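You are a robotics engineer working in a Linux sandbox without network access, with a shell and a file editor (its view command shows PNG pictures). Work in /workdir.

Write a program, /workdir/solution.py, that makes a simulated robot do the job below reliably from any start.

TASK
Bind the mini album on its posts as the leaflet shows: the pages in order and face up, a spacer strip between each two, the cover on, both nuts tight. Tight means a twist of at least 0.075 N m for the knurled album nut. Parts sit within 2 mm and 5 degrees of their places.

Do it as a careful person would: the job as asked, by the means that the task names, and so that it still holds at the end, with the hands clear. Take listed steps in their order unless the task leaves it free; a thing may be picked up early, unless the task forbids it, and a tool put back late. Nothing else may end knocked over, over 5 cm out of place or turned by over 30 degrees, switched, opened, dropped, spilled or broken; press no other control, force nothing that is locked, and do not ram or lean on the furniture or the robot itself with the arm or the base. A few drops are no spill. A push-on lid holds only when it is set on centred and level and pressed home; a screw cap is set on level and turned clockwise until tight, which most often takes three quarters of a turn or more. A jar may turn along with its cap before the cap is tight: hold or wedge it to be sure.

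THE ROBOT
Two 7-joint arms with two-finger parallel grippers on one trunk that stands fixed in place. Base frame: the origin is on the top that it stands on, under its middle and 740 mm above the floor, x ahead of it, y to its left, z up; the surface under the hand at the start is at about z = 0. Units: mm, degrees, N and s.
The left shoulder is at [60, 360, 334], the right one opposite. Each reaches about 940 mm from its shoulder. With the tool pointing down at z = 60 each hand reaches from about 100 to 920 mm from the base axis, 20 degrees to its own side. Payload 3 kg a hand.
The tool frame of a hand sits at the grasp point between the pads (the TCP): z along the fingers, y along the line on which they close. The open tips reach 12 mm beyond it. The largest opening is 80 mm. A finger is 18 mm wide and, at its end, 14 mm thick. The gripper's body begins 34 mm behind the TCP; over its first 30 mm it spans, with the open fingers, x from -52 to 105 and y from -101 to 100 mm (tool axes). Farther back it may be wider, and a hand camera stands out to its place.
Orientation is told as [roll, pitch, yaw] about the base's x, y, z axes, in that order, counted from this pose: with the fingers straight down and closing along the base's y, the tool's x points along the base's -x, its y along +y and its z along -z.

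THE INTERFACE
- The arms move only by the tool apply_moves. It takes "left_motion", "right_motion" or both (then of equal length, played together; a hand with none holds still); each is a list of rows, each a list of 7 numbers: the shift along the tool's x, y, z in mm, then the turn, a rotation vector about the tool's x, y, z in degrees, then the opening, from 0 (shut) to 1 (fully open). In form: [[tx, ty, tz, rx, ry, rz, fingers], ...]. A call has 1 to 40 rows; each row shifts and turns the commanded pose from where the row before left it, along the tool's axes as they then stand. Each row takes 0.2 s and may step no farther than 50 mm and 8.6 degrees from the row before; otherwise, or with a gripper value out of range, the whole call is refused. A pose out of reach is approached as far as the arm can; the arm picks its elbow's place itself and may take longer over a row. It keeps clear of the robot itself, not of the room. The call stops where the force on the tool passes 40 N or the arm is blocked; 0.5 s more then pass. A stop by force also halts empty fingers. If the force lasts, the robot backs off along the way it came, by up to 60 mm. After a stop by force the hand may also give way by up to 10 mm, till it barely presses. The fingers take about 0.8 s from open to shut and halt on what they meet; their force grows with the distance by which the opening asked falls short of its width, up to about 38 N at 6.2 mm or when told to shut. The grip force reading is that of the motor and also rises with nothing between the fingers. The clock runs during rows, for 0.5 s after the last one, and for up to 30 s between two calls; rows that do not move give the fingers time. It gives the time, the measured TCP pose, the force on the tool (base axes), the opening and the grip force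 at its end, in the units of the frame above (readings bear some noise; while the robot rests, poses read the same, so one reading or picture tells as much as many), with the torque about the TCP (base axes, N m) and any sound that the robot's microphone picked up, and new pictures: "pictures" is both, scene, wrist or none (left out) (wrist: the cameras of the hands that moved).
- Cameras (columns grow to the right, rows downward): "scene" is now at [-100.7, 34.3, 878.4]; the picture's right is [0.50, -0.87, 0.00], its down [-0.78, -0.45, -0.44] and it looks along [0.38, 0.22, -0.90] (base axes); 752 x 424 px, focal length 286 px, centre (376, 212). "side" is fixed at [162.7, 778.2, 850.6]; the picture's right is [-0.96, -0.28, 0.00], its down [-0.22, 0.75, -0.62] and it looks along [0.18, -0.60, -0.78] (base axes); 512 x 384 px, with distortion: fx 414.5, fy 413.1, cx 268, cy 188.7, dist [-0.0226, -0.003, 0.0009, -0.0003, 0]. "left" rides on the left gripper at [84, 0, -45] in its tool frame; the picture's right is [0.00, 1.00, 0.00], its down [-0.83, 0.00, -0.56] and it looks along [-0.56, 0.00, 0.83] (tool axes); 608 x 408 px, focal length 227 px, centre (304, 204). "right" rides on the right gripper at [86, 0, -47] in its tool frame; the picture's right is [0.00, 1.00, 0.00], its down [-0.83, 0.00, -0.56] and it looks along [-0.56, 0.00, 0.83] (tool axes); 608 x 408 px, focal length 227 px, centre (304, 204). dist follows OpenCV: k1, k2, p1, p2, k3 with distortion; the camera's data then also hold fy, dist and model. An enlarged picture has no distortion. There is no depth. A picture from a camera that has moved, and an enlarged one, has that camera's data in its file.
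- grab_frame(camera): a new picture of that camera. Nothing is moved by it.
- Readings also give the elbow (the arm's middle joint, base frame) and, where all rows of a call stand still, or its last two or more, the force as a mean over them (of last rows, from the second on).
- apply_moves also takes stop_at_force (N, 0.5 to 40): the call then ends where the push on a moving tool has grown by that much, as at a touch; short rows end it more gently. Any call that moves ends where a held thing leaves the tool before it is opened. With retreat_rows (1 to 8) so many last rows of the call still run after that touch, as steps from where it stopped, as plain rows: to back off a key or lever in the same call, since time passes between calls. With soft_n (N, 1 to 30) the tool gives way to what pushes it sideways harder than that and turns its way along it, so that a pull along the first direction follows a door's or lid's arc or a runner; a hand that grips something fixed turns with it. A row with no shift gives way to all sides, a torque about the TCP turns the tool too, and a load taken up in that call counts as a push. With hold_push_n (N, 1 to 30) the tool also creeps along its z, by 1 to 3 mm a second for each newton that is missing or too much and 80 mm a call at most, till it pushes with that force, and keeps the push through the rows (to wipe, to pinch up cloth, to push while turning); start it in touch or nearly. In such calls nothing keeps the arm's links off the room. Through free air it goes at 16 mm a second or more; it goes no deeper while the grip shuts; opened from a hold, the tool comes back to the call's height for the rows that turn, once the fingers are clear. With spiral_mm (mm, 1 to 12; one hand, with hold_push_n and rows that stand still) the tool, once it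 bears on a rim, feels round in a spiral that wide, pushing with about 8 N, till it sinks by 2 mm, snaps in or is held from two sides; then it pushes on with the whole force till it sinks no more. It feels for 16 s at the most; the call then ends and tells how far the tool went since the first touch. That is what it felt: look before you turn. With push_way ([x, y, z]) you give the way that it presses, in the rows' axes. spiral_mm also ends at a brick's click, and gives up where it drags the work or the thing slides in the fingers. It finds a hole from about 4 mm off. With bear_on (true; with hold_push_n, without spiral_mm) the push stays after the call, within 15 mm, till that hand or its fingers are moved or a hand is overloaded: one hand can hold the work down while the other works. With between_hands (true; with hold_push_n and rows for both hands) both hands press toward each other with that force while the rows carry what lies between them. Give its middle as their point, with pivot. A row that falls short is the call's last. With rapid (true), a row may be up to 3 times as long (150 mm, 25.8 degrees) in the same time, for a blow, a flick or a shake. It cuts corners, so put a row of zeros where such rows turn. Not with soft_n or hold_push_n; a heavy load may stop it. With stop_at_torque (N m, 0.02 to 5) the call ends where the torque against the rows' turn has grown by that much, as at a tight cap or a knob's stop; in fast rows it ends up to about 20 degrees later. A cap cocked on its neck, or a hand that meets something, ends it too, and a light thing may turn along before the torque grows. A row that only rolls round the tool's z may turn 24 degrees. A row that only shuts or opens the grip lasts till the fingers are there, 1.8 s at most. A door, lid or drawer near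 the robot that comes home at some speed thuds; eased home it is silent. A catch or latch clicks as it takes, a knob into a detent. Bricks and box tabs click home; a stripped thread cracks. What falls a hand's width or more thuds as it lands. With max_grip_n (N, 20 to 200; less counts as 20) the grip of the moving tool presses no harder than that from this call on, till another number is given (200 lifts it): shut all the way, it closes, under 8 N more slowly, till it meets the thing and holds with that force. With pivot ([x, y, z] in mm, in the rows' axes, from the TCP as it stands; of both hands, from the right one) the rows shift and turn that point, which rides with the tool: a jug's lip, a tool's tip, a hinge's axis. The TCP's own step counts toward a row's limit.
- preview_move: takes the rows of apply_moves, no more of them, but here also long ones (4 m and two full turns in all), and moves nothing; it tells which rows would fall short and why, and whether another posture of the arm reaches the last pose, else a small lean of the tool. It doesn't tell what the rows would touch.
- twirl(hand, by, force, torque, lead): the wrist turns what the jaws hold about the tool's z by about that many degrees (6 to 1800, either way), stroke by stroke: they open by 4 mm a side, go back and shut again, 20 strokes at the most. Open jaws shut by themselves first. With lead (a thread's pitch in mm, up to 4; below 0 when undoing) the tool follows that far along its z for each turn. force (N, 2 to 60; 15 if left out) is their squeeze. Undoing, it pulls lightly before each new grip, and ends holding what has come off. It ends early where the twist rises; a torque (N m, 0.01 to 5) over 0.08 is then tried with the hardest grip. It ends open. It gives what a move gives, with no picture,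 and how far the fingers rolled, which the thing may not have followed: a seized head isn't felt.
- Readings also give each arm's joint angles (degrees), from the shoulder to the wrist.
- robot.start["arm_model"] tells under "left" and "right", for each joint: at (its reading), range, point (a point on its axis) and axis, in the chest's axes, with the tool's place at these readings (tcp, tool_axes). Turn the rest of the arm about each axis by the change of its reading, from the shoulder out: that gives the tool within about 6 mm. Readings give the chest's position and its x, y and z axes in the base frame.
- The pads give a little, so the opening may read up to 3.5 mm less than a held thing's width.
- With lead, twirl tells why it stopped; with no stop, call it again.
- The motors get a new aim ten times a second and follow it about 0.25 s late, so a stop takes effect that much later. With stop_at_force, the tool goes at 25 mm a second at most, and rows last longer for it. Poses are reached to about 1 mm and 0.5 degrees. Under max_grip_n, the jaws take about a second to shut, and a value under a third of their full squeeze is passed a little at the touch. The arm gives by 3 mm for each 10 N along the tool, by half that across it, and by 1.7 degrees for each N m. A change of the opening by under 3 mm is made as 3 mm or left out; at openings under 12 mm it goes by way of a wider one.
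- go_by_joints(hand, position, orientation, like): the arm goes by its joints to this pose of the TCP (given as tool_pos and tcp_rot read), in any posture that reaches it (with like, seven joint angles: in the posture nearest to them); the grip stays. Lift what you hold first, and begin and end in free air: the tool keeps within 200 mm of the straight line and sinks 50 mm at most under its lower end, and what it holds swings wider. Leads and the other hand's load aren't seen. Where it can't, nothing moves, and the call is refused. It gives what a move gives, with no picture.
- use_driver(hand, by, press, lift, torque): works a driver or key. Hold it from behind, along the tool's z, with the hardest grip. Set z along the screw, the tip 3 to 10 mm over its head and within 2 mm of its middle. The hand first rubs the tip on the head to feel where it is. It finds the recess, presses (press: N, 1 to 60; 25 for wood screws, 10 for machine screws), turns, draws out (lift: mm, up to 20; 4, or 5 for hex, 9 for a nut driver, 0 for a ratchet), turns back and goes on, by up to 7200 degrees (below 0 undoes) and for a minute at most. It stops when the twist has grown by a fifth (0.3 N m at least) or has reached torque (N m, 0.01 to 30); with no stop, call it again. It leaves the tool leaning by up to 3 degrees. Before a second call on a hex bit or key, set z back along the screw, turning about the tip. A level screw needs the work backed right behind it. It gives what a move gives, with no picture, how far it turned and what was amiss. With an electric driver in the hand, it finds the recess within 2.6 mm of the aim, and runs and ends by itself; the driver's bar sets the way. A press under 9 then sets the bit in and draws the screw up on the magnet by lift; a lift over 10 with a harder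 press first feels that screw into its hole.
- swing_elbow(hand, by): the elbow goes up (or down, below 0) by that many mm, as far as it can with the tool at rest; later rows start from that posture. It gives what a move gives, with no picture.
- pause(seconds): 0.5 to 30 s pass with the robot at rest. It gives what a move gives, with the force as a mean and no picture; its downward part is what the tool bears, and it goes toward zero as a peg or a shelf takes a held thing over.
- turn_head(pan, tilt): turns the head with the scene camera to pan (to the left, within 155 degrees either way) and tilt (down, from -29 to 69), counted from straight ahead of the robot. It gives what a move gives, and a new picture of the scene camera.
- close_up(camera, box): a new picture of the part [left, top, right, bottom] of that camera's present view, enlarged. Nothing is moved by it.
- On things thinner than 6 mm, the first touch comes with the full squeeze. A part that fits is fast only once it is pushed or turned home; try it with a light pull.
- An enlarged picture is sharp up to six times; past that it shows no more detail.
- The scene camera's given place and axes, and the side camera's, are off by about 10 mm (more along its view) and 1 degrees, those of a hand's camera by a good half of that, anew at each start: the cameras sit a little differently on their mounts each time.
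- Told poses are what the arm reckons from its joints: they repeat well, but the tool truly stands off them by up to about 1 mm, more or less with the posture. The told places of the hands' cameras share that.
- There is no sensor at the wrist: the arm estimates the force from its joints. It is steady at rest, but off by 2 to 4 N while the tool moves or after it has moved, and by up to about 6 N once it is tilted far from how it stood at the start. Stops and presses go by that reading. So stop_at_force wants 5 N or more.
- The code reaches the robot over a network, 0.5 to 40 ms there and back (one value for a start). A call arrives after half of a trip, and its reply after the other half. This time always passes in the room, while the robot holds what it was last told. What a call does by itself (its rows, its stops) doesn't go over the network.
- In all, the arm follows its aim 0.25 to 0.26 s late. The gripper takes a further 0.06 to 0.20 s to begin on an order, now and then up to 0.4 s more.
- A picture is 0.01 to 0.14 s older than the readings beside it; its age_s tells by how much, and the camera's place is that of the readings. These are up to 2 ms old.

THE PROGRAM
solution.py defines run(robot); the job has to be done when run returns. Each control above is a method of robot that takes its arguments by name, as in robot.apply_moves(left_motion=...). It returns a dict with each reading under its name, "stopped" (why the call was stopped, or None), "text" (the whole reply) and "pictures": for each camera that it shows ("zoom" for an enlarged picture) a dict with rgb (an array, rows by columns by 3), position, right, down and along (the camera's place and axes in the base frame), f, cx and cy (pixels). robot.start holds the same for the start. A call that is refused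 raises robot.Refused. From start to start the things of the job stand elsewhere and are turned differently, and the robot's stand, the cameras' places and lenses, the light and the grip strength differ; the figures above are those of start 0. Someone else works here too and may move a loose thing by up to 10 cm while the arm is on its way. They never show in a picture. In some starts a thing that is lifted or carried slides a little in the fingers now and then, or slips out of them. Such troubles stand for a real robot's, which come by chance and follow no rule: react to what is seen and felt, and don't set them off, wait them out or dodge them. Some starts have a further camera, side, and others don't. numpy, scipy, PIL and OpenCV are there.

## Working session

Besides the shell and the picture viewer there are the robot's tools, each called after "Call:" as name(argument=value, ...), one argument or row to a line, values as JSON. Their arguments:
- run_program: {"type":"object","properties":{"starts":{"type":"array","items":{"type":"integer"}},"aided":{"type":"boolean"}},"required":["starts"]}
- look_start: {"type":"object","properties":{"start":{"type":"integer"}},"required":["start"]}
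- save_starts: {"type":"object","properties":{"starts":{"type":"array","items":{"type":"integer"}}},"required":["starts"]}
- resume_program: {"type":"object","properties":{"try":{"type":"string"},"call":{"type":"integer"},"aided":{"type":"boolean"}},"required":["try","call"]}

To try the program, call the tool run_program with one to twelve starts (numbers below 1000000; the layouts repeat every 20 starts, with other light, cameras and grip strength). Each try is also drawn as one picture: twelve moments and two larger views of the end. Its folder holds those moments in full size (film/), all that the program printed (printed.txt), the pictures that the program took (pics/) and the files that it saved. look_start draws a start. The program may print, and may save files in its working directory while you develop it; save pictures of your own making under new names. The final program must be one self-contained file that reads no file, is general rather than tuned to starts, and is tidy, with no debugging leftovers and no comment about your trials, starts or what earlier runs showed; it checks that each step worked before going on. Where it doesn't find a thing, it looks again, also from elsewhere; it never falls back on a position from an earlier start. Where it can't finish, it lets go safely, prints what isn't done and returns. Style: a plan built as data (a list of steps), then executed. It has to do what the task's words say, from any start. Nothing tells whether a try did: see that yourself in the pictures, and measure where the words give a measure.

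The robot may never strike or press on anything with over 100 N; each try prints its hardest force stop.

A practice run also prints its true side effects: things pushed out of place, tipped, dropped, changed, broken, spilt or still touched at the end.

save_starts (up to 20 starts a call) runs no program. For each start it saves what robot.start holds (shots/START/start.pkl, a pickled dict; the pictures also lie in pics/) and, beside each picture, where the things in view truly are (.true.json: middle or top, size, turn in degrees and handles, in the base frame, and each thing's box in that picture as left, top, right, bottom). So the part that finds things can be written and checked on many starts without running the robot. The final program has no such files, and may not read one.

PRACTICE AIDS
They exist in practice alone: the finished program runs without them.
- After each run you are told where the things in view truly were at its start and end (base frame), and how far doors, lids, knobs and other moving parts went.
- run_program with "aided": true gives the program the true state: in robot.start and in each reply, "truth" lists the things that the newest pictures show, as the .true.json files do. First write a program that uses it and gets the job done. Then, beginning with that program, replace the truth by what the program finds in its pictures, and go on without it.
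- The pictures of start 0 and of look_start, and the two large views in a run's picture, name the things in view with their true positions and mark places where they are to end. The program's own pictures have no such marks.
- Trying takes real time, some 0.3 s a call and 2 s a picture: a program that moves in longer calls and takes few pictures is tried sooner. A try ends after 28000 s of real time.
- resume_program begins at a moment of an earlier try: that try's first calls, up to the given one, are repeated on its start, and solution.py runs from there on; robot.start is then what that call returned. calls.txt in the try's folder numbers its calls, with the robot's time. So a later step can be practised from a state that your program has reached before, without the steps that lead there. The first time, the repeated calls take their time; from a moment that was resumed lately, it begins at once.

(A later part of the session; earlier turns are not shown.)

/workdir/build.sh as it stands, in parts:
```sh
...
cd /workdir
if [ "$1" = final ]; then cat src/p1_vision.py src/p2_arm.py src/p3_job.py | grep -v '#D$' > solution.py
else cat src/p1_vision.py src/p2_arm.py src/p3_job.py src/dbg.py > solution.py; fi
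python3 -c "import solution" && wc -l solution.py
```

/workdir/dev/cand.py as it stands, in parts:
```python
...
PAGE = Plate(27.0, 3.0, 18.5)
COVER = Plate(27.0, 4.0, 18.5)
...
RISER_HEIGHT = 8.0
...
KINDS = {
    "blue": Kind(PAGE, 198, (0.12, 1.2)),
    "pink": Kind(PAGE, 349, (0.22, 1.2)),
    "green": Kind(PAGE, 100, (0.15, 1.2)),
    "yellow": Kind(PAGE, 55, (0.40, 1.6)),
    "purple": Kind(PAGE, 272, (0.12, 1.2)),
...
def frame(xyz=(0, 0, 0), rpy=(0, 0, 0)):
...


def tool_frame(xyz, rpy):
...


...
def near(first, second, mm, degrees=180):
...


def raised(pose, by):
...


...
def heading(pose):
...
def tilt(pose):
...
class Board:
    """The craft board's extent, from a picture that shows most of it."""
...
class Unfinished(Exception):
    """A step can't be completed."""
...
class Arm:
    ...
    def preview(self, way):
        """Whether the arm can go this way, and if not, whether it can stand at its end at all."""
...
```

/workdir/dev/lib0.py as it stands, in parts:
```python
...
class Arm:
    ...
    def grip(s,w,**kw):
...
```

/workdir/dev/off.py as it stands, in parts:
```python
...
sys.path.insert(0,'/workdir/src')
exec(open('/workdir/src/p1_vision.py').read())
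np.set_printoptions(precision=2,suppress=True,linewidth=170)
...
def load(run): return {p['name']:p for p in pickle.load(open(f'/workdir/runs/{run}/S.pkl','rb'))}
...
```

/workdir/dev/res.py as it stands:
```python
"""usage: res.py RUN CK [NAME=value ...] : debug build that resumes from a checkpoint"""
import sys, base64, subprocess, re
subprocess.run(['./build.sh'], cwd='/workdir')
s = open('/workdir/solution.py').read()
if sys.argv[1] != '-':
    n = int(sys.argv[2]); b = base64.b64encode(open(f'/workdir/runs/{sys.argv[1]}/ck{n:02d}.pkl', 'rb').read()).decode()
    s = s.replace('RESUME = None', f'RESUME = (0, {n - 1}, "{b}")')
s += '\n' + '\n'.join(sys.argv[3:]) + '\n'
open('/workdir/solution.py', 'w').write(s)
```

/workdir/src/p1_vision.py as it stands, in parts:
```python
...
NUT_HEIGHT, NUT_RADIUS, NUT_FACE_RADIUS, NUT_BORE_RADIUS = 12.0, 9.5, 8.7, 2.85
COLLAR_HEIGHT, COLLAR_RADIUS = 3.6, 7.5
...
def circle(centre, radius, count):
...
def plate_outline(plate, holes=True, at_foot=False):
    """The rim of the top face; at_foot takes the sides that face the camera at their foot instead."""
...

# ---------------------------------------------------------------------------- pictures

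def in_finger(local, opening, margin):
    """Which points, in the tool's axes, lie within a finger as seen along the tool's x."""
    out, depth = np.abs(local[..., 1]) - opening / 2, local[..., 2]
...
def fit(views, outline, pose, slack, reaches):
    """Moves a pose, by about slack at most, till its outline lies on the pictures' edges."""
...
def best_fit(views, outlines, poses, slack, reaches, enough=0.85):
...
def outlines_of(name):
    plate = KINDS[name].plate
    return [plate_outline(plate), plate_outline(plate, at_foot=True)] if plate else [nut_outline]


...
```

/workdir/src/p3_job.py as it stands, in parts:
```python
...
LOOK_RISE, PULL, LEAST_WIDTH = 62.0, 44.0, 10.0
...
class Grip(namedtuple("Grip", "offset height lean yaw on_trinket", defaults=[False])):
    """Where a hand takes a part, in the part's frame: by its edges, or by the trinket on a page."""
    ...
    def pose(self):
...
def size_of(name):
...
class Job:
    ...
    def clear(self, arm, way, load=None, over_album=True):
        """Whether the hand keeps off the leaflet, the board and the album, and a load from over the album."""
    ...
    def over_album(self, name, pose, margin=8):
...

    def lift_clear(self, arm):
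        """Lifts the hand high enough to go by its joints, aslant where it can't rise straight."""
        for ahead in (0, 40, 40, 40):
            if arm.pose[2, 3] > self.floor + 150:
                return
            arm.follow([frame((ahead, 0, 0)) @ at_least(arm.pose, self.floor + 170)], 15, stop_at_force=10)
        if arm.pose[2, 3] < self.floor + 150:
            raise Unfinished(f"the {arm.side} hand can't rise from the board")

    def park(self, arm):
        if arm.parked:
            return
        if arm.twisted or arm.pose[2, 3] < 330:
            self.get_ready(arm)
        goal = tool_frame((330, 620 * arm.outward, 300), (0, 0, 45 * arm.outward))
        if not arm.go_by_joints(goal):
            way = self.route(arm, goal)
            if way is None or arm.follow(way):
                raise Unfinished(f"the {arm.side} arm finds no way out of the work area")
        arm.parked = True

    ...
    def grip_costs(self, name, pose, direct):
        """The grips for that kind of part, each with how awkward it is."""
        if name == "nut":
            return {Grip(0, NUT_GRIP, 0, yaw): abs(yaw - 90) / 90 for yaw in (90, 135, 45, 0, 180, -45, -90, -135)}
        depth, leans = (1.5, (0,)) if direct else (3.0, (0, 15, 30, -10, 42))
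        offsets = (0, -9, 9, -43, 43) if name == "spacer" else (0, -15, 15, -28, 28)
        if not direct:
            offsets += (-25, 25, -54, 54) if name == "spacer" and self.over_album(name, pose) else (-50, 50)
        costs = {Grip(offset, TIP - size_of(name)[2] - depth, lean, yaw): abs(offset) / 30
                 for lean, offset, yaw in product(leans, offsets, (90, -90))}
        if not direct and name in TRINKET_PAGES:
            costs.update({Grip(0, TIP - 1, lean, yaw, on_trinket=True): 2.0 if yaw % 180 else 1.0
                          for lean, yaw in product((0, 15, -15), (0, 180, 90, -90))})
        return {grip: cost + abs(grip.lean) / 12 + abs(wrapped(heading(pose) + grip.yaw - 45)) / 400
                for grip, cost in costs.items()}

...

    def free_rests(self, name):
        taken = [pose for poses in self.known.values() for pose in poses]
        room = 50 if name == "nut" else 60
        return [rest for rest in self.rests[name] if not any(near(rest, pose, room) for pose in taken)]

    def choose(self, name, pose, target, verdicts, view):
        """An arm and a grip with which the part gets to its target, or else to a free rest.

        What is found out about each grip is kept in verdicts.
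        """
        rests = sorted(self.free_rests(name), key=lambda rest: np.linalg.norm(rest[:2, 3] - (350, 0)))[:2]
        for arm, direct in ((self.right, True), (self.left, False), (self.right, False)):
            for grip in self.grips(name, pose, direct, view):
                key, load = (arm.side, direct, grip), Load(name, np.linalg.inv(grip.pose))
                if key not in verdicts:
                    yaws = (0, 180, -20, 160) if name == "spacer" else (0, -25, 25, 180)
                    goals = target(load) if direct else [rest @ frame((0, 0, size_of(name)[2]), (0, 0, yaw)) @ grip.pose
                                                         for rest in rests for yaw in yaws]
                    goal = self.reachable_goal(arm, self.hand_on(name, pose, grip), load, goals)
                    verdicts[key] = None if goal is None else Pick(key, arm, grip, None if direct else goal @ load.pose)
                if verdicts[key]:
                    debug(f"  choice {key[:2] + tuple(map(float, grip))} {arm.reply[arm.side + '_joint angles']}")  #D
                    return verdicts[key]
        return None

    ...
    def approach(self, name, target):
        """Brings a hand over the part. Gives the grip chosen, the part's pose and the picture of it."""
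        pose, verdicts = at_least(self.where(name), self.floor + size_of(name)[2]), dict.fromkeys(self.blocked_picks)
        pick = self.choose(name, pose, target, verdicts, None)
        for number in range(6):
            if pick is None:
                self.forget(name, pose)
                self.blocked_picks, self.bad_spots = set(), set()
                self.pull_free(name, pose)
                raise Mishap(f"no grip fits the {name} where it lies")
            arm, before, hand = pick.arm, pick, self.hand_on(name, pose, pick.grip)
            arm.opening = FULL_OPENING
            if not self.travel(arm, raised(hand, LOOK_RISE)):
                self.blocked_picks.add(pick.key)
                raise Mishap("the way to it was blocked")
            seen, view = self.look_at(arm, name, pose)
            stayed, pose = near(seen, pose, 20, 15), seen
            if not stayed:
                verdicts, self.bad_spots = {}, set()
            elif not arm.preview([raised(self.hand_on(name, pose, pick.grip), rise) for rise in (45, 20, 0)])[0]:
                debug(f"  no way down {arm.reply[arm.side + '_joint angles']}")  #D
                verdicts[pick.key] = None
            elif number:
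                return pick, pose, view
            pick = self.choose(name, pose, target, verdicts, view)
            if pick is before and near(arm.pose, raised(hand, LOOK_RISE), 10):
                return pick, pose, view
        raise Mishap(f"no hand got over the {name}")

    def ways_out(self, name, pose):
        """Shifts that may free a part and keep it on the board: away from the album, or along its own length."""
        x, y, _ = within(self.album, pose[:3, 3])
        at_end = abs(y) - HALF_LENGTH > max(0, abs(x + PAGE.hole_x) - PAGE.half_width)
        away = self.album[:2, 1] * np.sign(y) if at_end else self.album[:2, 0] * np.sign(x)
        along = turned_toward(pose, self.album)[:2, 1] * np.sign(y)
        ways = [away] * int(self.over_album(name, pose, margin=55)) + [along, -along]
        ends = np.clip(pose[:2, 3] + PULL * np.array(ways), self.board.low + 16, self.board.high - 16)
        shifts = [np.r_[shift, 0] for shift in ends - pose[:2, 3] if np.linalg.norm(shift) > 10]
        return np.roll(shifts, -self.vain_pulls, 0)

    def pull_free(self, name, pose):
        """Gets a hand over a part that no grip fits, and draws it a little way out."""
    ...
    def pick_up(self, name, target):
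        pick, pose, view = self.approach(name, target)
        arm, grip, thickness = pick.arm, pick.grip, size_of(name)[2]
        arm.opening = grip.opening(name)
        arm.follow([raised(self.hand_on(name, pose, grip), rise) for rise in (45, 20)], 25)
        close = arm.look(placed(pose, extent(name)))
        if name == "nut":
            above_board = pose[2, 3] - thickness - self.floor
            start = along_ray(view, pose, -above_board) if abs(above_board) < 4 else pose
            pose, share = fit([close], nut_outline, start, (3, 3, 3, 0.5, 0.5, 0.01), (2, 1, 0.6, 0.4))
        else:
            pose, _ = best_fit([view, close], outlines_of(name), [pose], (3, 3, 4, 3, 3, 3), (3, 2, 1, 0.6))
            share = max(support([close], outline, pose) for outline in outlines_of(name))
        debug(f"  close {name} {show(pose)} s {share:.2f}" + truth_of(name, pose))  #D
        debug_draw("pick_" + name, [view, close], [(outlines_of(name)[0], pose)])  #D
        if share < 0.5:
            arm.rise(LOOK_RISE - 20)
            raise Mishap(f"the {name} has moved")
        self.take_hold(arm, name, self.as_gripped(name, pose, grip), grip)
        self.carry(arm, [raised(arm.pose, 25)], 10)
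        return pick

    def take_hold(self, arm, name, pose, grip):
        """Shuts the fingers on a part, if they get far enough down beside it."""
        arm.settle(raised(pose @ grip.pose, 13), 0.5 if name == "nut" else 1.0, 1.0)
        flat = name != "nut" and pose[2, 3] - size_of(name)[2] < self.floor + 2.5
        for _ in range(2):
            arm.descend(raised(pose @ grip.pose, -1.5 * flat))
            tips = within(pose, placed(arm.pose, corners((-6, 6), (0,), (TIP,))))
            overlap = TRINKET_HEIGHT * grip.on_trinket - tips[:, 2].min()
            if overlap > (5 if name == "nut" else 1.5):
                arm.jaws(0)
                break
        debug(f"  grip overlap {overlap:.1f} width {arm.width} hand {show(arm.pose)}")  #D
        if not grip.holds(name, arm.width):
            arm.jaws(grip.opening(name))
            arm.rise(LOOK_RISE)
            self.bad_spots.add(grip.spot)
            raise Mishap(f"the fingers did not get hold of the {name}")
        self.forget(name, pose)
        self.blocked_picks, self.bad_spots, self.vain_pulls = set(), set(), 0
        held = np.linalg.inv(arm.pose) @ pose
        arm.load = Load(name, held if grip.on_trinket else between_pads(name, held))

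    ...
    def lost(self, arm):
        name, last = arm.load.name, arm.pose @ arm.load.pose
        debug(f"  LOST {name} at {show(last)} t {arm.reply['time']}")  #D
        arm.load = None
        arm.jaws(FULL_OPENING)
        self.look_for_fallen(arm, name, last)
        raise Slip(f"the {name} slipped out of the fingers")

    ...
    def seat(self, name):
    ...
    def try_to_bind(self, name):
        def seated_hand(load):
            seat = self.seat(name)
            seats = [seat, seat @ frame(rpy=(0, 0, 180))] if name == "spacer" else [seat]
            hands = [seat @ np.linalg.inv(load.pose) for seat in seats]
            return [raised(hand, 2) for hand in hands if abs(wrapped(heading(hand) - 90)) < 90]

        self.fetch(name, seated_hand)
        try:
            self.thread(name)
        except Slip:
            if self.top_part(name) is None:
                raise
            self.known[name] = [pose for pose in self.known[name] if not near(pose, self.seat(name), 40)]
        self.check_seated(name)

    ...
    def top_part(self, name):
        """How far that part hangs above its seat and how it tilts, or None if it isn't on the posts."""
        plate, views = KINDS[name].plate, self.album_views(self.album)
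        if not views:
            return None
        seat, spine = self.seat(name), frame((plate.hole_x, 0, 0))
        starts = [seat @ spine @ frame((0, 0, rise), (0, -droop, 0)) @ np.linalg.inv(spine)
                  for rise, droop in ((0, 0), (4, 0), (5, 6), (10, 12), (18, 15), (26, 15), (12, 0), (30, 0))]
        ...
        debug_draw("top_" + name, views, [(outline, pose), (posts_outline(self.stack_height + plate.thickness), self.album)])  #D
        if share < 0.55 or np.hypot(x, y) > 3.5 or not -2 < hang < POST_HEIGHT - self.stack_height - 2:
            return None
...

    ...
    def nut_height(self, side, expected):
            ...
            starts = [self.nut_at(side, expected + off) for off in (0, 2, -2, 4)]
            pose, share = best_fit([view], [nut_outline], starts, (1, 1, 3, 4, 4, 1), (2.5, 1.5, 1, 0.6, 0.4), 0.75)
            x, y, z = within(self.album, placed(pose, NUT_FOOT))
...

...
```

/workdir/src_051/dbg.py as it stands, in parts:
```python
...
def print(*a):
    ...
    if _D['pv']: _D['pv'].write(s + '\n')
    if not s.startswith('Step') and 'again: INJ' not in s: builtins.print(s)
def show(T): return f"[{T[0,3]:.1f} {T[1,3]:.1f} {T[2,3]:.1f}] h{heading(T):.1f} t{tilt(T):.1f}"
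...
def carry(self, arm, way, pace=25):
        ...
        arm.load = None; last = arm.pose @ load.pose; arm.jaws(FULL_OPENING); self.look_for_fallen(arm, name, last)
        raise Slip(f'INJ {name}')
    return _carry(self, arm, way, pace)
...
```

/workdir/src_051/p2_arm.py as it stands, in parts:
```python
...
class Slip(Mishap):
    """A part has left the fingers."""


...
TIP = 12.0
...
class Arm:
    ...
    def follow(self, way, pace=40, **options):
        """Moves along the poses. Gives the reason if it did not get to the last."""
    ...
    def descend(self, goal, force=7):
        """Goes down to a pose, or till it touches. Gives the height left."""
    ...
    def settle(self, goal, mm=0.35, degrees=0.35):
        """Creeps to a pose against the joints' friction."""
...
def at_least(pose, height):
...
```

```bash
cd /workdir && grep -A45 "LOST nut at \[312.8" runs/021_start123/log.txt | grep -v "    view\|by joints\|drawn" | cut -c1-170; ls runs/053_start41006 | tail -60 | head -30
```

```text
  LOST nut at [312.8 131.2 73.9] h-36.9 t0.4 t 801.4
  fell to [346.1 132.3 14.9] h-0.0 t0.4  TRUE [347.0, 132.0, 12.0] y-52.0 t180 z[6.0, 18.0]
  Trying again: the nut slipped out of the fingers   [1412s]
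  choice ('left', False, (-10, 135)) [-43.7, -28.6, -0.3, 152.2, 0.0, 56.3, 0.9]
  look nut [349.1 131.8 17.2] h0.0 t0.5  TRUE [347.0, 132.0, 12.0] y-52.0 t180 z[6.0, 18.0]
  choice ('left', False, (-10, 135)) [148.5, -17.3, -116.4, 153.8, -33.4, 33.1, -162.1]
  close nut [349.1 131.6 17.6] h0.0 t0.4 s 0.35  TRUE [347.0, 132.0, 12.0] y-52.0 t180 z[6.0, 18.0]
  Trying again: the nut has moved   [1435s]
  choice ('right', True, (0, 135)) [53.9, 9.4, -0.5, 114.4, 0.1, 56.2, 8.2]
  look nut [368.7 219.2 18.6] h-0.0 t1.1  TRUE [369.0, 220.0, 12.0] y-79.0 t0 z[6.0, 18.0]
  choice ('right', True, (0, 90)) [49.0, 27.4, 10.1, 122.3, -9.3, 31.1, -68.7]
  look nut [368.4 220.5 18.5] h-0.0 t0.4  TRUE [369.0, 220.0, 12.0] y-79.0 t0 z[6.0, 18.0]
  close nut [368.5 220.5 18.3] h-0.0 t0.1 s 0.80  TRUE [369.0, 220.0, 12.0] y-79.0 t0 z[6.0, 18.0]
  grip overlap 7.7 width 18.0 hand [369.1 220.6 22.5] h89.8 t0.3
    stopped right [368.6 220.5 47.9] h89.8 t0.3 w 0.0: stopped in row 3 (right hand): the held thing left the tool; the commanded pose is now the measured one
  LOST nut at [368.6 220.4 43.7] h-0.0 t0.0 t 862.9
  fell to [373.2 222.9 14.7] h-0.0 t0.6  TRUE [373.0, 223.0, 12.0] y-72.0 t0 z[6.0, 18.0]
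  Trying again: the nut slipped out of the fingers   [1486s]
  choice ('right', True, (0, 135)) [59.2, 42.5, -6.8, 80.4, 25.2, 74.7, 43.0]
  look nut [373.1 222.8 18.4] h-0.0 t0.2  TRUE [373.0, 223.0, 12.0] y-72.0 t0 z[6.0, 18.0]
  choice ('right', True, (0, 135)) [51.6, 39.5, 10.9, 100.9, -10.4, 40.5, -66.9]
  close nut [373.1 222.8 18.3] h0.0 t0.1 s 0.75  TRUE [373.0, 223.0, 12.0] y-72.0 t0 z[6.0, 18.0]
  grip overlap 8.1 width 18.2 hand [373.3 223.1 22.3] h135.0 t0.2
  held nut s 0.83 change [-0.25 -0.22 -0.2   0.62 -0.83 -0.11] at [298.0 131.2 73.6] h-45.2 t1.2  TRUE [298.0, 131.0, 67.0] y-117.0 t1 z[61.0, 74.0]
d054_pick_spacer.jpg
d055_pick_spacer.jpg
d056_pick_spacer.jpg
d057_held_spacer.jpg
d058_pick_spacer.jpg
d059_held_spacer.jpg
d060_held_spacer.jpg
d061_top_spacer.jpg
d062_pick_purple.jpg
d063_lost_purple.jpg
d064_pick_purple.jpg
d065_pick_purple.jpg
d066_held_purple.jpg
d067_pick_purple.jpg
d068_held_purple.jpg
d069_held_purple.jpg
d070_top_purple.jpg
d071_pick_cover.jpg
d072_held_cover.jpg
d073_held_cover.jpg
d074_top_cover.jpg
d075_pick_nut.jpg
d076_lost_nut.jpg
d077_pick_nut.jpg
d078_lost_nut.jpg
d079_pick_nut.jpg
d080_held_nut.jpg
d081_held_nut.jpg
d082_nut.jpg
d083_lost_nut.jpg
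```

View /workdir/runs/053_start41006/d084_pick_nut.jpg

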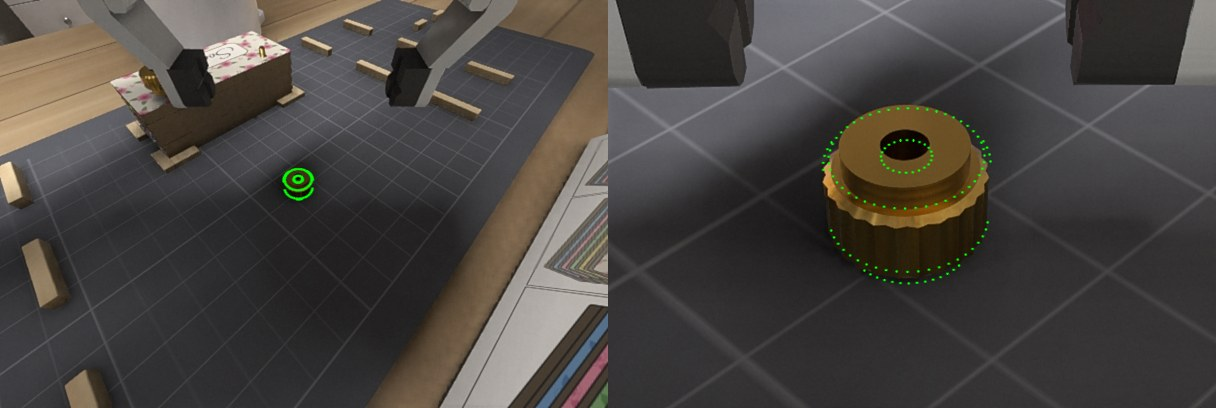

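```bash
cd /workdir && python3 - <<'E'
import glob,re,numpy as np
rows=[]
for f in glob.glob('runs/0[2-5]*_start*/log.txt'):
    L=open(f).read().split('\n'); prev=''
    for i,l in enumerate(L):
        if 'lowered gap' in l or 'wiggled' in l: prev='low'
        elif 'LOST' in l or 'INJECT' in l: prev='lost'
        m=re.match(r'  top (\w+) s ([\d.]+) off \[\s*(\S+)\s+(\S+)\s+(\S+?)\s*\] tilt ([\d.]+)',l)
        if m and prev=='low': rows.append((m[1],float(m[2]),float(m[5]),f.split('/')[1]))
for k in ('spacer','cover','purple','blue','pink','green','yellow'):
    a=np.array([(r[1],r[2]) for r in rows if r[0]==k])
    print(k,len(a),'share',np.percentile(a[:,0],[0,1,5,50]).round(2),'hang',np.percentile(a[:,1],[0,1,5,50,95]).round(2))
print([r for r in rows if r[1]<0.7 or r[2]<-1.2][:40])
E
```

```text
spacer 220 share [0.43 0.67 0.77 0.9 ] hang [-6.85 -6.32 -1.28  0.25  3.67]
cover 41 share [0.77 0.81 0.89 0.94] hang [-2.79 -2.75 -2.57  0.21  2.11]
purple 32 share [0.84 0.86 0.92 0.98] hang [-1.72 -1.43 -0.59  0.06  0.57]
blue 61 share [0.82 0.83 0.86 0.95] hang [-0.94 -0.87 -0.79 -0.1   0.35]
pink 58 share [0.46 0.48 0.7  0.94] hang [-0.89 -0.82 -0.47  0.06  4.74]
green 49 share [0.54 0.6  0.86 0.93] hang [-0.64 -0.6  -0.43  0.23  2.6 ]
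yellow 43 share [0.27 0.29 0.32 0.97] hang [-2.73 -2.5  -2.13  0.12  4.75]
[('spacer', 0.68, -0.07, '021_start123'), ('spacer', 0.84, -2.92, '020_start128'), ('spacer', 0.67, 20.49, '022_start139'), ('pink', 0.49, 10.63, '020_start137'), ('pink', 0.5, 7.33, '020_start137'), ('pink', 0.46, 7.82, '020_start137'), ('spacer', 0.43, 21.33, '051_start41015'), ('spacer', 0.81, -2.3, '020_start139'), ('spacer', 0.93, -1.9, '020_start139'), ('yellow', 0.97, -2.18, '020_start139'), ('yellow', 0.77, -2.73, '020_start139'), ('yellow', 0.96, -2.16, '020_start139'), ('yellow', 0.97, -1.89, '020_start139'), ('spacer', 0.87, -2.19, '020_start139'), ('spacer', 0.87, -2.31, '020_start139'), ('spacer', 0.87, -2.67, '020_start139'), ('spacer', 0.84, -2.31, '020_start139'), ('spacer', 0.97, -1.25, '053_start41018'), ('purple', 0.92, -1.72, '053_start41018'), ('cover', 0.94, -2.57, '053_start41018'), ('cover', 0.94, -2.34, '053_start41018'), ('cover', 0.94, -2.68, '053_start41018'), ('cover', 0.93, -2.79, '053_start41018'), ('yellow', 0.33, 17.83, '053_start41012'), ('yellow', 0.27, 23.28, '053_start41012'), ('yellow', 0.32, -1.75, '053_start41012'), ('yellow', 0.31, 5.21, '053_start41012'), ('green', 0.54, 2.15, '051_start41007'), ('green', 0.67, 13.54, '022_start122'), ('spacer', 0.54, 5.66, '051_start41017'), ('spacer', 0.68, -6.77, '020_start122'), ('spacer', 0.68, -6.85, '020_start122'), ('spacer', 0.69, -6.03, '020_start122'), ('spacer', 0.7, -6.39, '020_start122')]
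```

```bash
cd /workdir && rm -rf src_053 && cp -r src src_053 && python3 - <<'E'
def sub(p, pairs):
    s=open(p).read()
    for a,b in pairs:
        assert s.count(a)==1,(s.count(a),a)
        s=s.replace(a,b)
    open(p,'w').write(s)

sub('src/p2_arm.py',[('''    """A part has left the fingers."""
''','''    """A part has left the fingers, which last had it at that pose."""

    def __init__(self, name, pose):
        super().__init__(f"the {name} slipped out of the fingers")
        self.pose = pose
''')])
sub('src/dbg.py',[("raise Slip(f'INJ {name}')","raise Slip(f'INJ {name}', last)"),("'again: INJ' not in s","'again: the INJ' not in s")])
sub('src/p3_job.py',[
('raise Slip(f"the {name} slipped out of the fingers")','raise Slip(name, last)'),
('''        except Slip:
            if self.top_part(name) is None:
                raise
''','''        except Slip as slip:
            over_posts = np.linalg.norm(slip.pose[:2, 3] - self.seat(name)[:2, 3]) < 15
            if not over_posts or self.top_part(name) is None:
                raise
'''),
("if share < 0.55 or np.hypot(x, y) > 3.5","if share < 0.63 or np.hypot(x, y) > 3.5"),
('''            costs.update({Grip(0, TIP - 1, lean, yaw, on_trinket=True): 2.0 if yaw % 180 else 1.0
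''','''            reluctance = 1 if self.bad_spots else 6
            costs.update({Grip(0, TIP - 1, lean, yaw, on_trinket=True): reluctance + yaw % 180 / 90
'''),
('''    def free_rests(self, name):
        taken = [pose for poses in self.known.values() for pose in poses]
''','''    def free_rests(self, name, own=None):
        """Where a part of that kind can be laid down. The part at the pose own is not in its own way."""
        taken = [pose for poses in self.known.values() for pose in poses if pose is not own]
'''),
('''        rests = sorted(self.free_rests(name), key=lambda rest: np.linalg.norm(rest[:2, 3] - (350, 0)))[:2]
''','''        rests = [raised(rest, size_of(name)[2]) for rest in self.free_rests(name, own=self.known[name][0])]
        rests = sorted((rest for rest in rests if not near(rest, pose, 10, 20)),
                       key=lambda rest: np.linalg.norm(rest[:2, 3] - (350, 0)))[:2]
'''),
('''                    goals = target(load) if direct else [rest @ frame((0, 0, size_of(name)[2]), (0, 0, yaw)) @ grip.pose
                                                         for rest in rests for yaw in yaws]
''','''                    goals = target(load) if direct else [rest @ frame(rpy=(0, 0, yaw)) @ grip.pose
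                                                         for rest in rests for yaw in yaws]
'''),
('''                self.pull_free(name, pose)
                raise''','''                if self.over_album(name, pose, margin=25) or not self.known[name]:
                    self.pull_free(name, pose)
                raise'''),
('''        """Shifts that may free a part and keep it on the board: away from the album, or along its own length."""
''','''        """Shifts that may free a part and keep it on the board: away from the album, to a rest, or lengthwise."""
'''),
('''        ways = [away] * int(self.over_album(name, pose, margin=55)) + [along, -along]
        ends = np.clip(pose[:2, 3] + PULL * np.array(ways), self.board.low + 16, self.board.high - 16)
''','''        ends = [pose[:2, 3] + PULL * away] * int(self.over_album(name, pose, margin=55))
        ends += [rest[:2, 3] for rest in self.free_rests(name) if near(rest, pose, PULL)]
        ends += [pose[:2, 3] + PULL * way for way in (along, -along)]
        ends = np.clip(ends, self.board.low + 16, self.board.high - 16)
'''),
('''        """Shuts the fingers on a part, if they get far enough down beside it."""
        arm.settle(raised(pose @ grip.pose, 13), 0.5 if name == "nut" else 1.0, 1.0)
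        flat = name != "nut" and pose[2, 3] - size_of(name)[2] < self.floor + 2.5
        for _ in range(2):
            arm.descend(raised(pose @ grip.pose, -1.5 * flat))
''','''        """Shuts the fingers on a part, if they get far enough down beside it.

        They go down to the board where it lies on that, and stop short of a page that it may lie on.
        """
        hand, thickness = pose @ grip.pose, size_of(name)[2]
        arm.settle(at_least(raised(hand, 13), self.floor + TIP + 16), 0.5 if name == "nut" else 1.0, 1.0)
        gap = pose[2, 3] - thickness - self.floor
        if name != "nut" and gap < 2.5:
            hand = raised(hand, -1.5)
        elif KINDS[name].plate in (PAGE, COVER) and tilt(pose) < 2.5 and abs(gap - RISER_HEIGHT) > 1.8:
            hand = at_least(hand, self.floor + gap + TIP + 0.4)
        for _ in range(2):
            arm.descend(hand)
'''),
('''        for ahead in (0, 40, 40, 40):
            if arm.pose[2, 3] > self.floor + 150:
                return
            arm.follow([frame((ahead, 0, 0)) @ at_least(arm.pose, self.floor + 170)], 15, stop_at_force=10)
''','''        for ahead, outward in ((0, 0), (40, 0), (40, 0), (30, -50), (30, 100)):
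            if arm.pose[2, 3] > self.floor + 150:
                return
            aside = frame((ahead, outward * arm.outward, 0)) @ arm.pose
            arm.follow([aside, at_least(aside, self.floor + 170)], 15, stop_at_force=10)
'''),
('"""Lifts the hand high enough to go by its joints, aslant where it can\'t rise straight."""','"""Lifts the hand high enough to go by its joints, a little to the side where it can\'t rise straight."""'),
])
E
grep -v "    view\|  gap" runs/053_start41005/log.txt | cut -c1-210 | tail -14; tail -5 runs/053_start41005/pv.txt | cut -c1-400; tail -14 runs/053_start41005/calls.txt | cut -c1-200
```

```text
  held pink s 0.81 change [-0.5  -1.72  0.34 -0.14 -0.18  0.37] at [257.2 353.9 43.0] h25.4 t0.4  TRUE [258.0, 356.0, 44.0] y-65.0 t0 z[40.0, 48.0]
    drawn d026
    stopped left [249.9 354.5 31.5] h24.7 t15.3 w 27.0: stopped in row 7 (left hand): the force on the tool changed by as much as was asked; the commanded pose now li
    short left [248.5 354.1 115.8] h24.7 t14.7 of [249.9 354.7 176.3] h24.7 t15.2 ', tilt: [31.3, 64.0]'
    short left [249.3 354.6 117.0] h24.7 t14.7 of [288.5 354.1 176.3] h24.7 t14.7 ', tilt: [31.3, 64.0]'
    short left [249.6 354.3 117.8] h24.8 t14.7 of [289.3 354.6 176.3] h24.7 t14.7 ', tilt: [31.3, 64.0]'
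    short left [250.9 353.8 118.0] h24.7 t14.2 of [289.6 354.3 176.3] h24.8 t14.7 ', tilt: [31.3, 64.0]'
Stopped: the left hand can't rise from the board   [671s]
Not done: put on page 2; put on spacer 2; put on page 3; put on spacer 3; put on page 4; put on spacer 4; put on page 5; put on the cover; screw the first nut tight; screw the second nut tight; make sure the fi
    short left [250.7 353.9 119.9] h24.7 t14.1 of [250.9 353.8 176.3] h24.7 t14.2 ', tilt: [31.3, 64.0]'
    short left [250.7 353.9 119.9] h24.7 t14.1 of [290.7 353.9 176.3] h24.7 t14.1 ', tilt: [31.3, 64.0]'
    short left [252.2 353.4 120.7] h24.7 t13.6 of [290.7 353.9 176.3] h24.7 t14.1 ', tilt: [31.3, 64.0]'
    short left [253.5 353.1 121.8] h24.7 t13.6 of [292.2 353.4 176.3] h24.7 t13.6 ', tilt: [31.3, 64.0]'
The hands could not be cleared: the left hand can't rise from the board   [674s]
left 6 [410.0 -110.0 280.0] h-45.0 t0.0 left hand would fall short: row 2, 3, 4, 5, 6 (row 2: joint 5, 6 at its end (1 is at the shoulder); short by 230.0 mm and 23.0 degrees; another posture of the arm reaches the last pose)
left 7 [410.0 -110.0 280.0] h-45.0 t0.0 left hand would fall short: row 4, 5, 6, 7 (row 4: joint 5, 6 at its end (1 is at the shoulder); short by 68.0 mm and 39.0 degrees; another posture of the arm reaches the last pose)
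left 8 [410.0 -110.0 280.0] h-45.0 t0.0 left hand would fall short: row 2, 3, 4, 5, 6, 7, 8 (row 2: joint 5, 6 at its end (1 is at the shoulder); short by 137.0 mm and 57.0 degrees; another posture of the arm reaches the last pose)
left 9 [410.0 -110.0 280.0] h-45.0 t0.0 left hand would fall short: row 2, 3, 4, 5, 6, 7, 8, 9 (row 2: joint 5, 6 at its end (1 is at the shoulder); short by 138.0 mm and 57.0 degrees; another posture of the arm reaches the last pose)
The hands could not be cleared: the left hand can't rise from the board
601 516.2 s apply_moves
602 516.9 s apply_moves
603 517.6 s apply_moves
604 518.4 s apply_moves
605 518.5 s preview_move
606 518.5 s preview_move
607 518.5 s preview_move
608 518.5 s preview_move
609 518.6 s preview_move
610 518.6 s preview_move
611 519.3 s apply_moves
612 520.0 s apply_moves
613 520.8 s apply_moves
614 521.5 s apply_moves
```

```bash
cd /workdir && python3 - <<'E'
p='src/p3_job.py'; s=open(p).read()
i=s.index('    def lift_clear'); j=s.index('    def park')
s=s[:i]+'''    def lift_clear(self, arm):
        """Lifts the hand high enough to go by its joints, aslant and turning where it can't rise straight."""
        arm.follow([at_least(arm.pose, self.floor + 170)], 15, stop_at_force=10)
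        for ahead, turn in product((0, 50, 100), (0, -40, 40)):
            if arm.pose[2, 3] > self.floor + 150:
                return
            goal = tool_frame((arm.pose[0, 3] + ahead, arm.pose[1, 3], self.floor + 170),
                              (0, 0, heading(arm.pose) + turn))
            if self.clear(arm, [arm.pose, goal]) and arm.preview([goal])[0]:
                arm.follow([goal], 15, stop_at_force=10)
        if arm.pose[2, 3] < self.floor + 105:
            raise Unfinished(f"the {arm.side} hand can't rise from the board")

'''+s[j:]
open(p,'w').write(s)
E
grep -n "" runs/053_start41005/calls.txt | sed -n 575,606p | cut -c1-100
cat > /tmp/exp.txt <<'E'
def experiment(robot):
    job = Job(robot); b = Board.__new__(Board); b.low, b.high, b.height = np.array([230., -220]), np.array([470., 560]), 6.3; b.middle = (b.low + b.high) / 2
    job.board, job.album = b, frame((298.5, 170, 11.3)); job.right.parked = True
    print(show(job.left.pose), job.left.reply['left_joint angles'])
    job.lift_clear(job.left); print(show(job.left.pose), job.left.reply['left_joint angles'])
    job.park(job.left); print(show(job.left.pose))
E
python3 dev/res.py - 0 "$(cat /tmp/exp.txt)"
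```

```text
575:575 483.2 s apply_moves
576:576 484.2 s pause
577:577 484.3 s close_up
578:578 485.2 s apply_moves
579:579 486.9 s apply_moves
580:580 488.0 s apply_moves
581:581 489.1 s apply_moves
582:582 489.2 s preview_move
583:583 489.3 s preview_move
584:584 497.8 s apply_moves
585:585 499.6 s apply_moves
586:586 500.6 s pause
587:587 500.6 s close_up
588:588 500.7 s close_up
589:589 508.2 s preview_move
590:590 509.1 s apply_moves
591:591 511.0 s apply_moves
592:592 511.8 s apply_moves
593:593 512.9 s apply_moves
594:594 514.2 s apply_moves
595:595 514.3 s preview_move
596:596 514.3 s preview_move
597:597 514.3 s preview_move
598:598 514.4 s preview_move
599:599 514.4 s preview_move
600:600 514.4 s preview_move
601:601 516.2 s apply_moves
602:602 516.9 s apply_moves
603:603 517.6 s apply_moves
604:604 518.4 s apply_moves
605:605 518.5 s preview_move
606:606 518.5 s preview_move
1973 solution.py
```

Call:
resume_program(
  try="053_start41005",
  call=600,
)

```text
start 41005: the program ran to its end; ended at 523 s after 29 calls; force stops 0; side effects: none; picture: runs/054_start41005/film.png
truly, at the start (base frame, mm): blue album page middle [340.0, -20.0, 18.0], turned -90.0 degrees; spacer strip middle [335.0, 465.0, 16.0], turned 0.0 degrees; pink album page middle [255.0, 360.0, 18.0], turned -90.0 degrees; spacer strip middle [335.0, -125.0, 16.0], turned 0.0 degrees; green album page middle [425.0, 360.0, 18.0], turned -90.0 degrees; spacer strip middle [335.0, 515.0, 16.0], turned 0.0 degrees; yellow album page middle [255.0, -20.0, 18.0], turned -90.0 degrees; spacer strip middle [335.0, -175.0, 16.0], turned 0.0 degrees; purple album page middle [340.0, 360.0, 16.0], turned -90.0 degrees; rose-print album cover middle [425.0,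 -20.0, 16.0], turned -90.0 degrees; knurled album nut middle [380.0, 210.0, 12.0], turned -90.0 degrees; knurled album nut middle [377.0, 111.0, 12.0], turned 14.0 degrees; mini album leaflet middle [618.0, 133.0, 133.0], turned -91.0 degrees; grey craft board middle [350.0, 170.0, 7.0], turned -90.0 degrees; keepsake lid middle [590.0, -450.0, 19.0], turned -90.0 degrees; album back with posts middle [280.0, 170.0, 30.0], turned -90.0 degrees
truly, at the end (base frame, mm): blue album page middle [279.0, 170.0, 15.0], turned -90.0 degrees; spacer strip middle [335.0, 465.0, 16.0], turned 0.0 degrees; pink album page middle [255.0, 357.0, 18.0], turned -65.0 degrees; spacer strip middle [335.0, -125.0, 16.0], turned 0.0 degrees; green album page middle [425.0, 360.0, 18.0], turned -90.0 degrees; spacer strip middle [335.0, 515.0, 16.0], turned 0.0 degrees; yellow album page middle [255.0, -19.0, 18.0], turned -90.0 degrees; spacer strip middle [298.0, 170.0, 16.0], turned 90.0 degrees; purple album page middle [340.0, 360.0, 16.0], turned -90.0 degrees; rose-print album cover middle [425.0, -20.0, 16.0], turned -90.0 degrees; knurled album nut middle [380.0, 210.0, 12.0], turned -90.0 degrees; knurled album nut middle [377.0, 111.0, 12.0], turned 14.0 degrees; keepsake box middle [345.0, -450.0, 24.0], turned -90.0 degrees; napkin middle [549.0, 785.0, 25.0], its own corners [[580.0, 877.0, 2.0], [527.0, 819.0, 10.0], [568.0, 668.0, 0.0], [619.0, 694.0, 48.0]], 18% lying open; keepsake lid middle [590.0, -450.0, 19.0], turned -90.0 degrees
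[250.0 354.7 85.8] h24.7 t15.2 [2.0, 14.6, -11.0, 153.3, -164.8, -27.9, -178.8]
[248.5 354.3 116.0] h24.7 t14.7 [18.0, 8.8, -26.8, 154.8, -164.8, -32.5, -178.3]
[329.5 620.6 299.5] h44.9 t0.2
```

```bash
cd /workdir && python3 - <<'E'
import pickle
d=pickle.load(open('runs/053_start41006/ck18.pkl','rb')); print(d['time'], d['known']['nut'])
def sub(p, pairs):
    s=open(p).read()
    for a,b in pairs:
        assert s.count(a)==1,(s.count(a),a)
        s=s.replace(a,b)
    open(p,'w').write(s)
sub('src/p1_vision.py',[('''

# ---------------------------------------------------------------------------- pictures
''','''

def inverted_nut_outline(eye):
    """A nut that has fallen on its face shows its collar."""
    foot = circle((0, 0, NUT_RADIUS - NUT_FACE_RADIUS - NUT_HEIGHT), NUT_RADIUS - 0.1, 48)
    return [circle((0, 0, 0), NUT_BORE_RADIUS, 24), circle((0, 0, 0), COLLAR_RADIUS, 48),
            foot[foot[:, :2] @ eye[:2] > NUT_RADIUS ** 2]]


# ---------------------------------------------------------------------------- pictures
'''),
('''    return [plate_outline(plate), plate_outline(plate, at_foot=True)] if plate else [nut_outline]''',
'''    return [plate_outline(plate), plate_outline(plate, at_foot=True)] if plate else [nut_outline, inverted_nut_outline]''')])
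sub('src/p3_job.py',[
('pose, share = fit([close], nut_outline, start, (3, 3, 3, 0.5, 0.5, 0.01), (2, 1, 0.6, 0.4))','pose, share = best_fit([close], outlines_of(name), [start], (3, 3, 3, 0.5, 0.5, 0.01), (2, 1, 0.6, 0.4))'),
('pose, share = best_fit([view], [nut_outline], starts, (1, 1, 3, 4, 4, 1), (2.5, 1.5, 1, 0.6, 0.4), 0.75)','pose, share = best_fit([view], outlines_of("nut"), starts, (1, 1, 3, 4, 4, 1),\n                                   (2.5, 1.5, 1, 0.6, 0.4), 0.75)'),
])
E
awk '$2>1355 && $2<1364' runs/053_start41006/calls.txt; python3 dev/res.py 053_start41006 18
```

```text
1358.7 []
1296 1356.6 s twirl
1297 1357.7 s pause
1298 1357.7 s close_up
1299 1358.7 s apply_moves
1300 1358.7 s preview_move
1301 1362.0 s apply_moves
1302 1363.0 s pause
1303 1363.0 s grab_frame
1981 solution.py
```

Call:
resume_program(
  try="053_start41006",
  call=1299,
  aided=true,
)

```text
start 41006: the program ran to its end; ended at 2469 s after 269 calls; force stops 0; side effects: none; picture: runs/055_start41006/film.png
truly, at the start (base frame, mm): blue album page middle [290.0, 80.0, 18.0], turned -90.0 degrees; spacer strip middle [285.0, 565.0, 16.0], turned 0.0 degrees; pink album page middle [205.0, 460.0, 18.0], turned -90.0 degrees; spacer strip middle [285.0, -25.0, 16.0], turned 0.0 degrees; green album page middle [375.0, 460.0, 18.0], turned -90.0 degrees; spacer strip middle [285.0, 615.0, 16.0], turned 0.0 degrees; yellow album page middle [205.0, 80.0, 18.0], turned -90.0 degrees; spacer strip middle [285.0, -75.0, 16.0], turned 0.0 degrees; purple album page middle [290.0, 460.0, 16.0], turned -90.0 degrees; rose-print album cover middle [375.0, 80.0, 16.0], turned -90.0 degrees; knurled album nut middle [330.0, 310.0, 12.0], turned -90.0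 degrees; knurled album nut middle [330.0, 230.0, 12.0], turned -90.0 degrees; mini album leaflet middle [564.0, 252.0, 133.0], turned -92.0 degrees; grey craft board middle [300.0, 270.0, 7.0], turned -90.0 degrees; album back with posts middle [230.0, 270.0, 30.0], turned -90.0 degrees
truly, at the end (base frame, mm): blue album page middle [230.0, 272.0, 15.0], turned -90.0 degrees; spacer strip middle [248.0, 272.0, 23.0], turned 90.0 degrees; pink album page middle [230.0, 272.0, 22.0], turned -90.0 degrees; spacer strip middle [248.0, 272.0, 16.0], turned 90.0 degrees; green album page middle [230.0, 272.0, 29.0], turned -90.0 degrees; spacer strip middle [248.0, 271.0, 37.0], turned 90.0 degrees; yellow album page middle [230.0, 271.0, 36.0], turned -90.0 degrees; spacer strip middle [248.0, 272.0, 30.0], turned 90.0 degrees; purple album page middle [230.0, 272.0, 41.0], turned -90.0 degrees; rose-print album cover middle [230.0, 272.0, 44.0], turned -90.0 degrees; knurled album nut middle [249.0, 231.0, 57.0], turned -89.0 degrees; knurled album nut middle [249.0, 311.0, 52.0], turned -92.0 degrees; keepsake box middle [295.0, -350.0, 24.0], turned -90.0 degrees; napkin middle [499.0, 885.0, 25.0], its own corners [[529.0, 977.0, 2.0], [477.0, 919.0, 10.0], [518.0, 768.0, 0.0], [569.0, 794.0, 48.0]], 18% lying open
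  Trying again: no grip fits the nut where it lies
  Trying again: no grip fits the nut where it lies
  Trying again: the nut has moved
  Trying again: no grip fits the nut where it lies
  Trying again: the nut has moved
  Trying again: the nut is not where it was
Stopped: the nut does not come tight
Not done: screw the second nut tight; make sure the first nut is still tight; clear the hands
```

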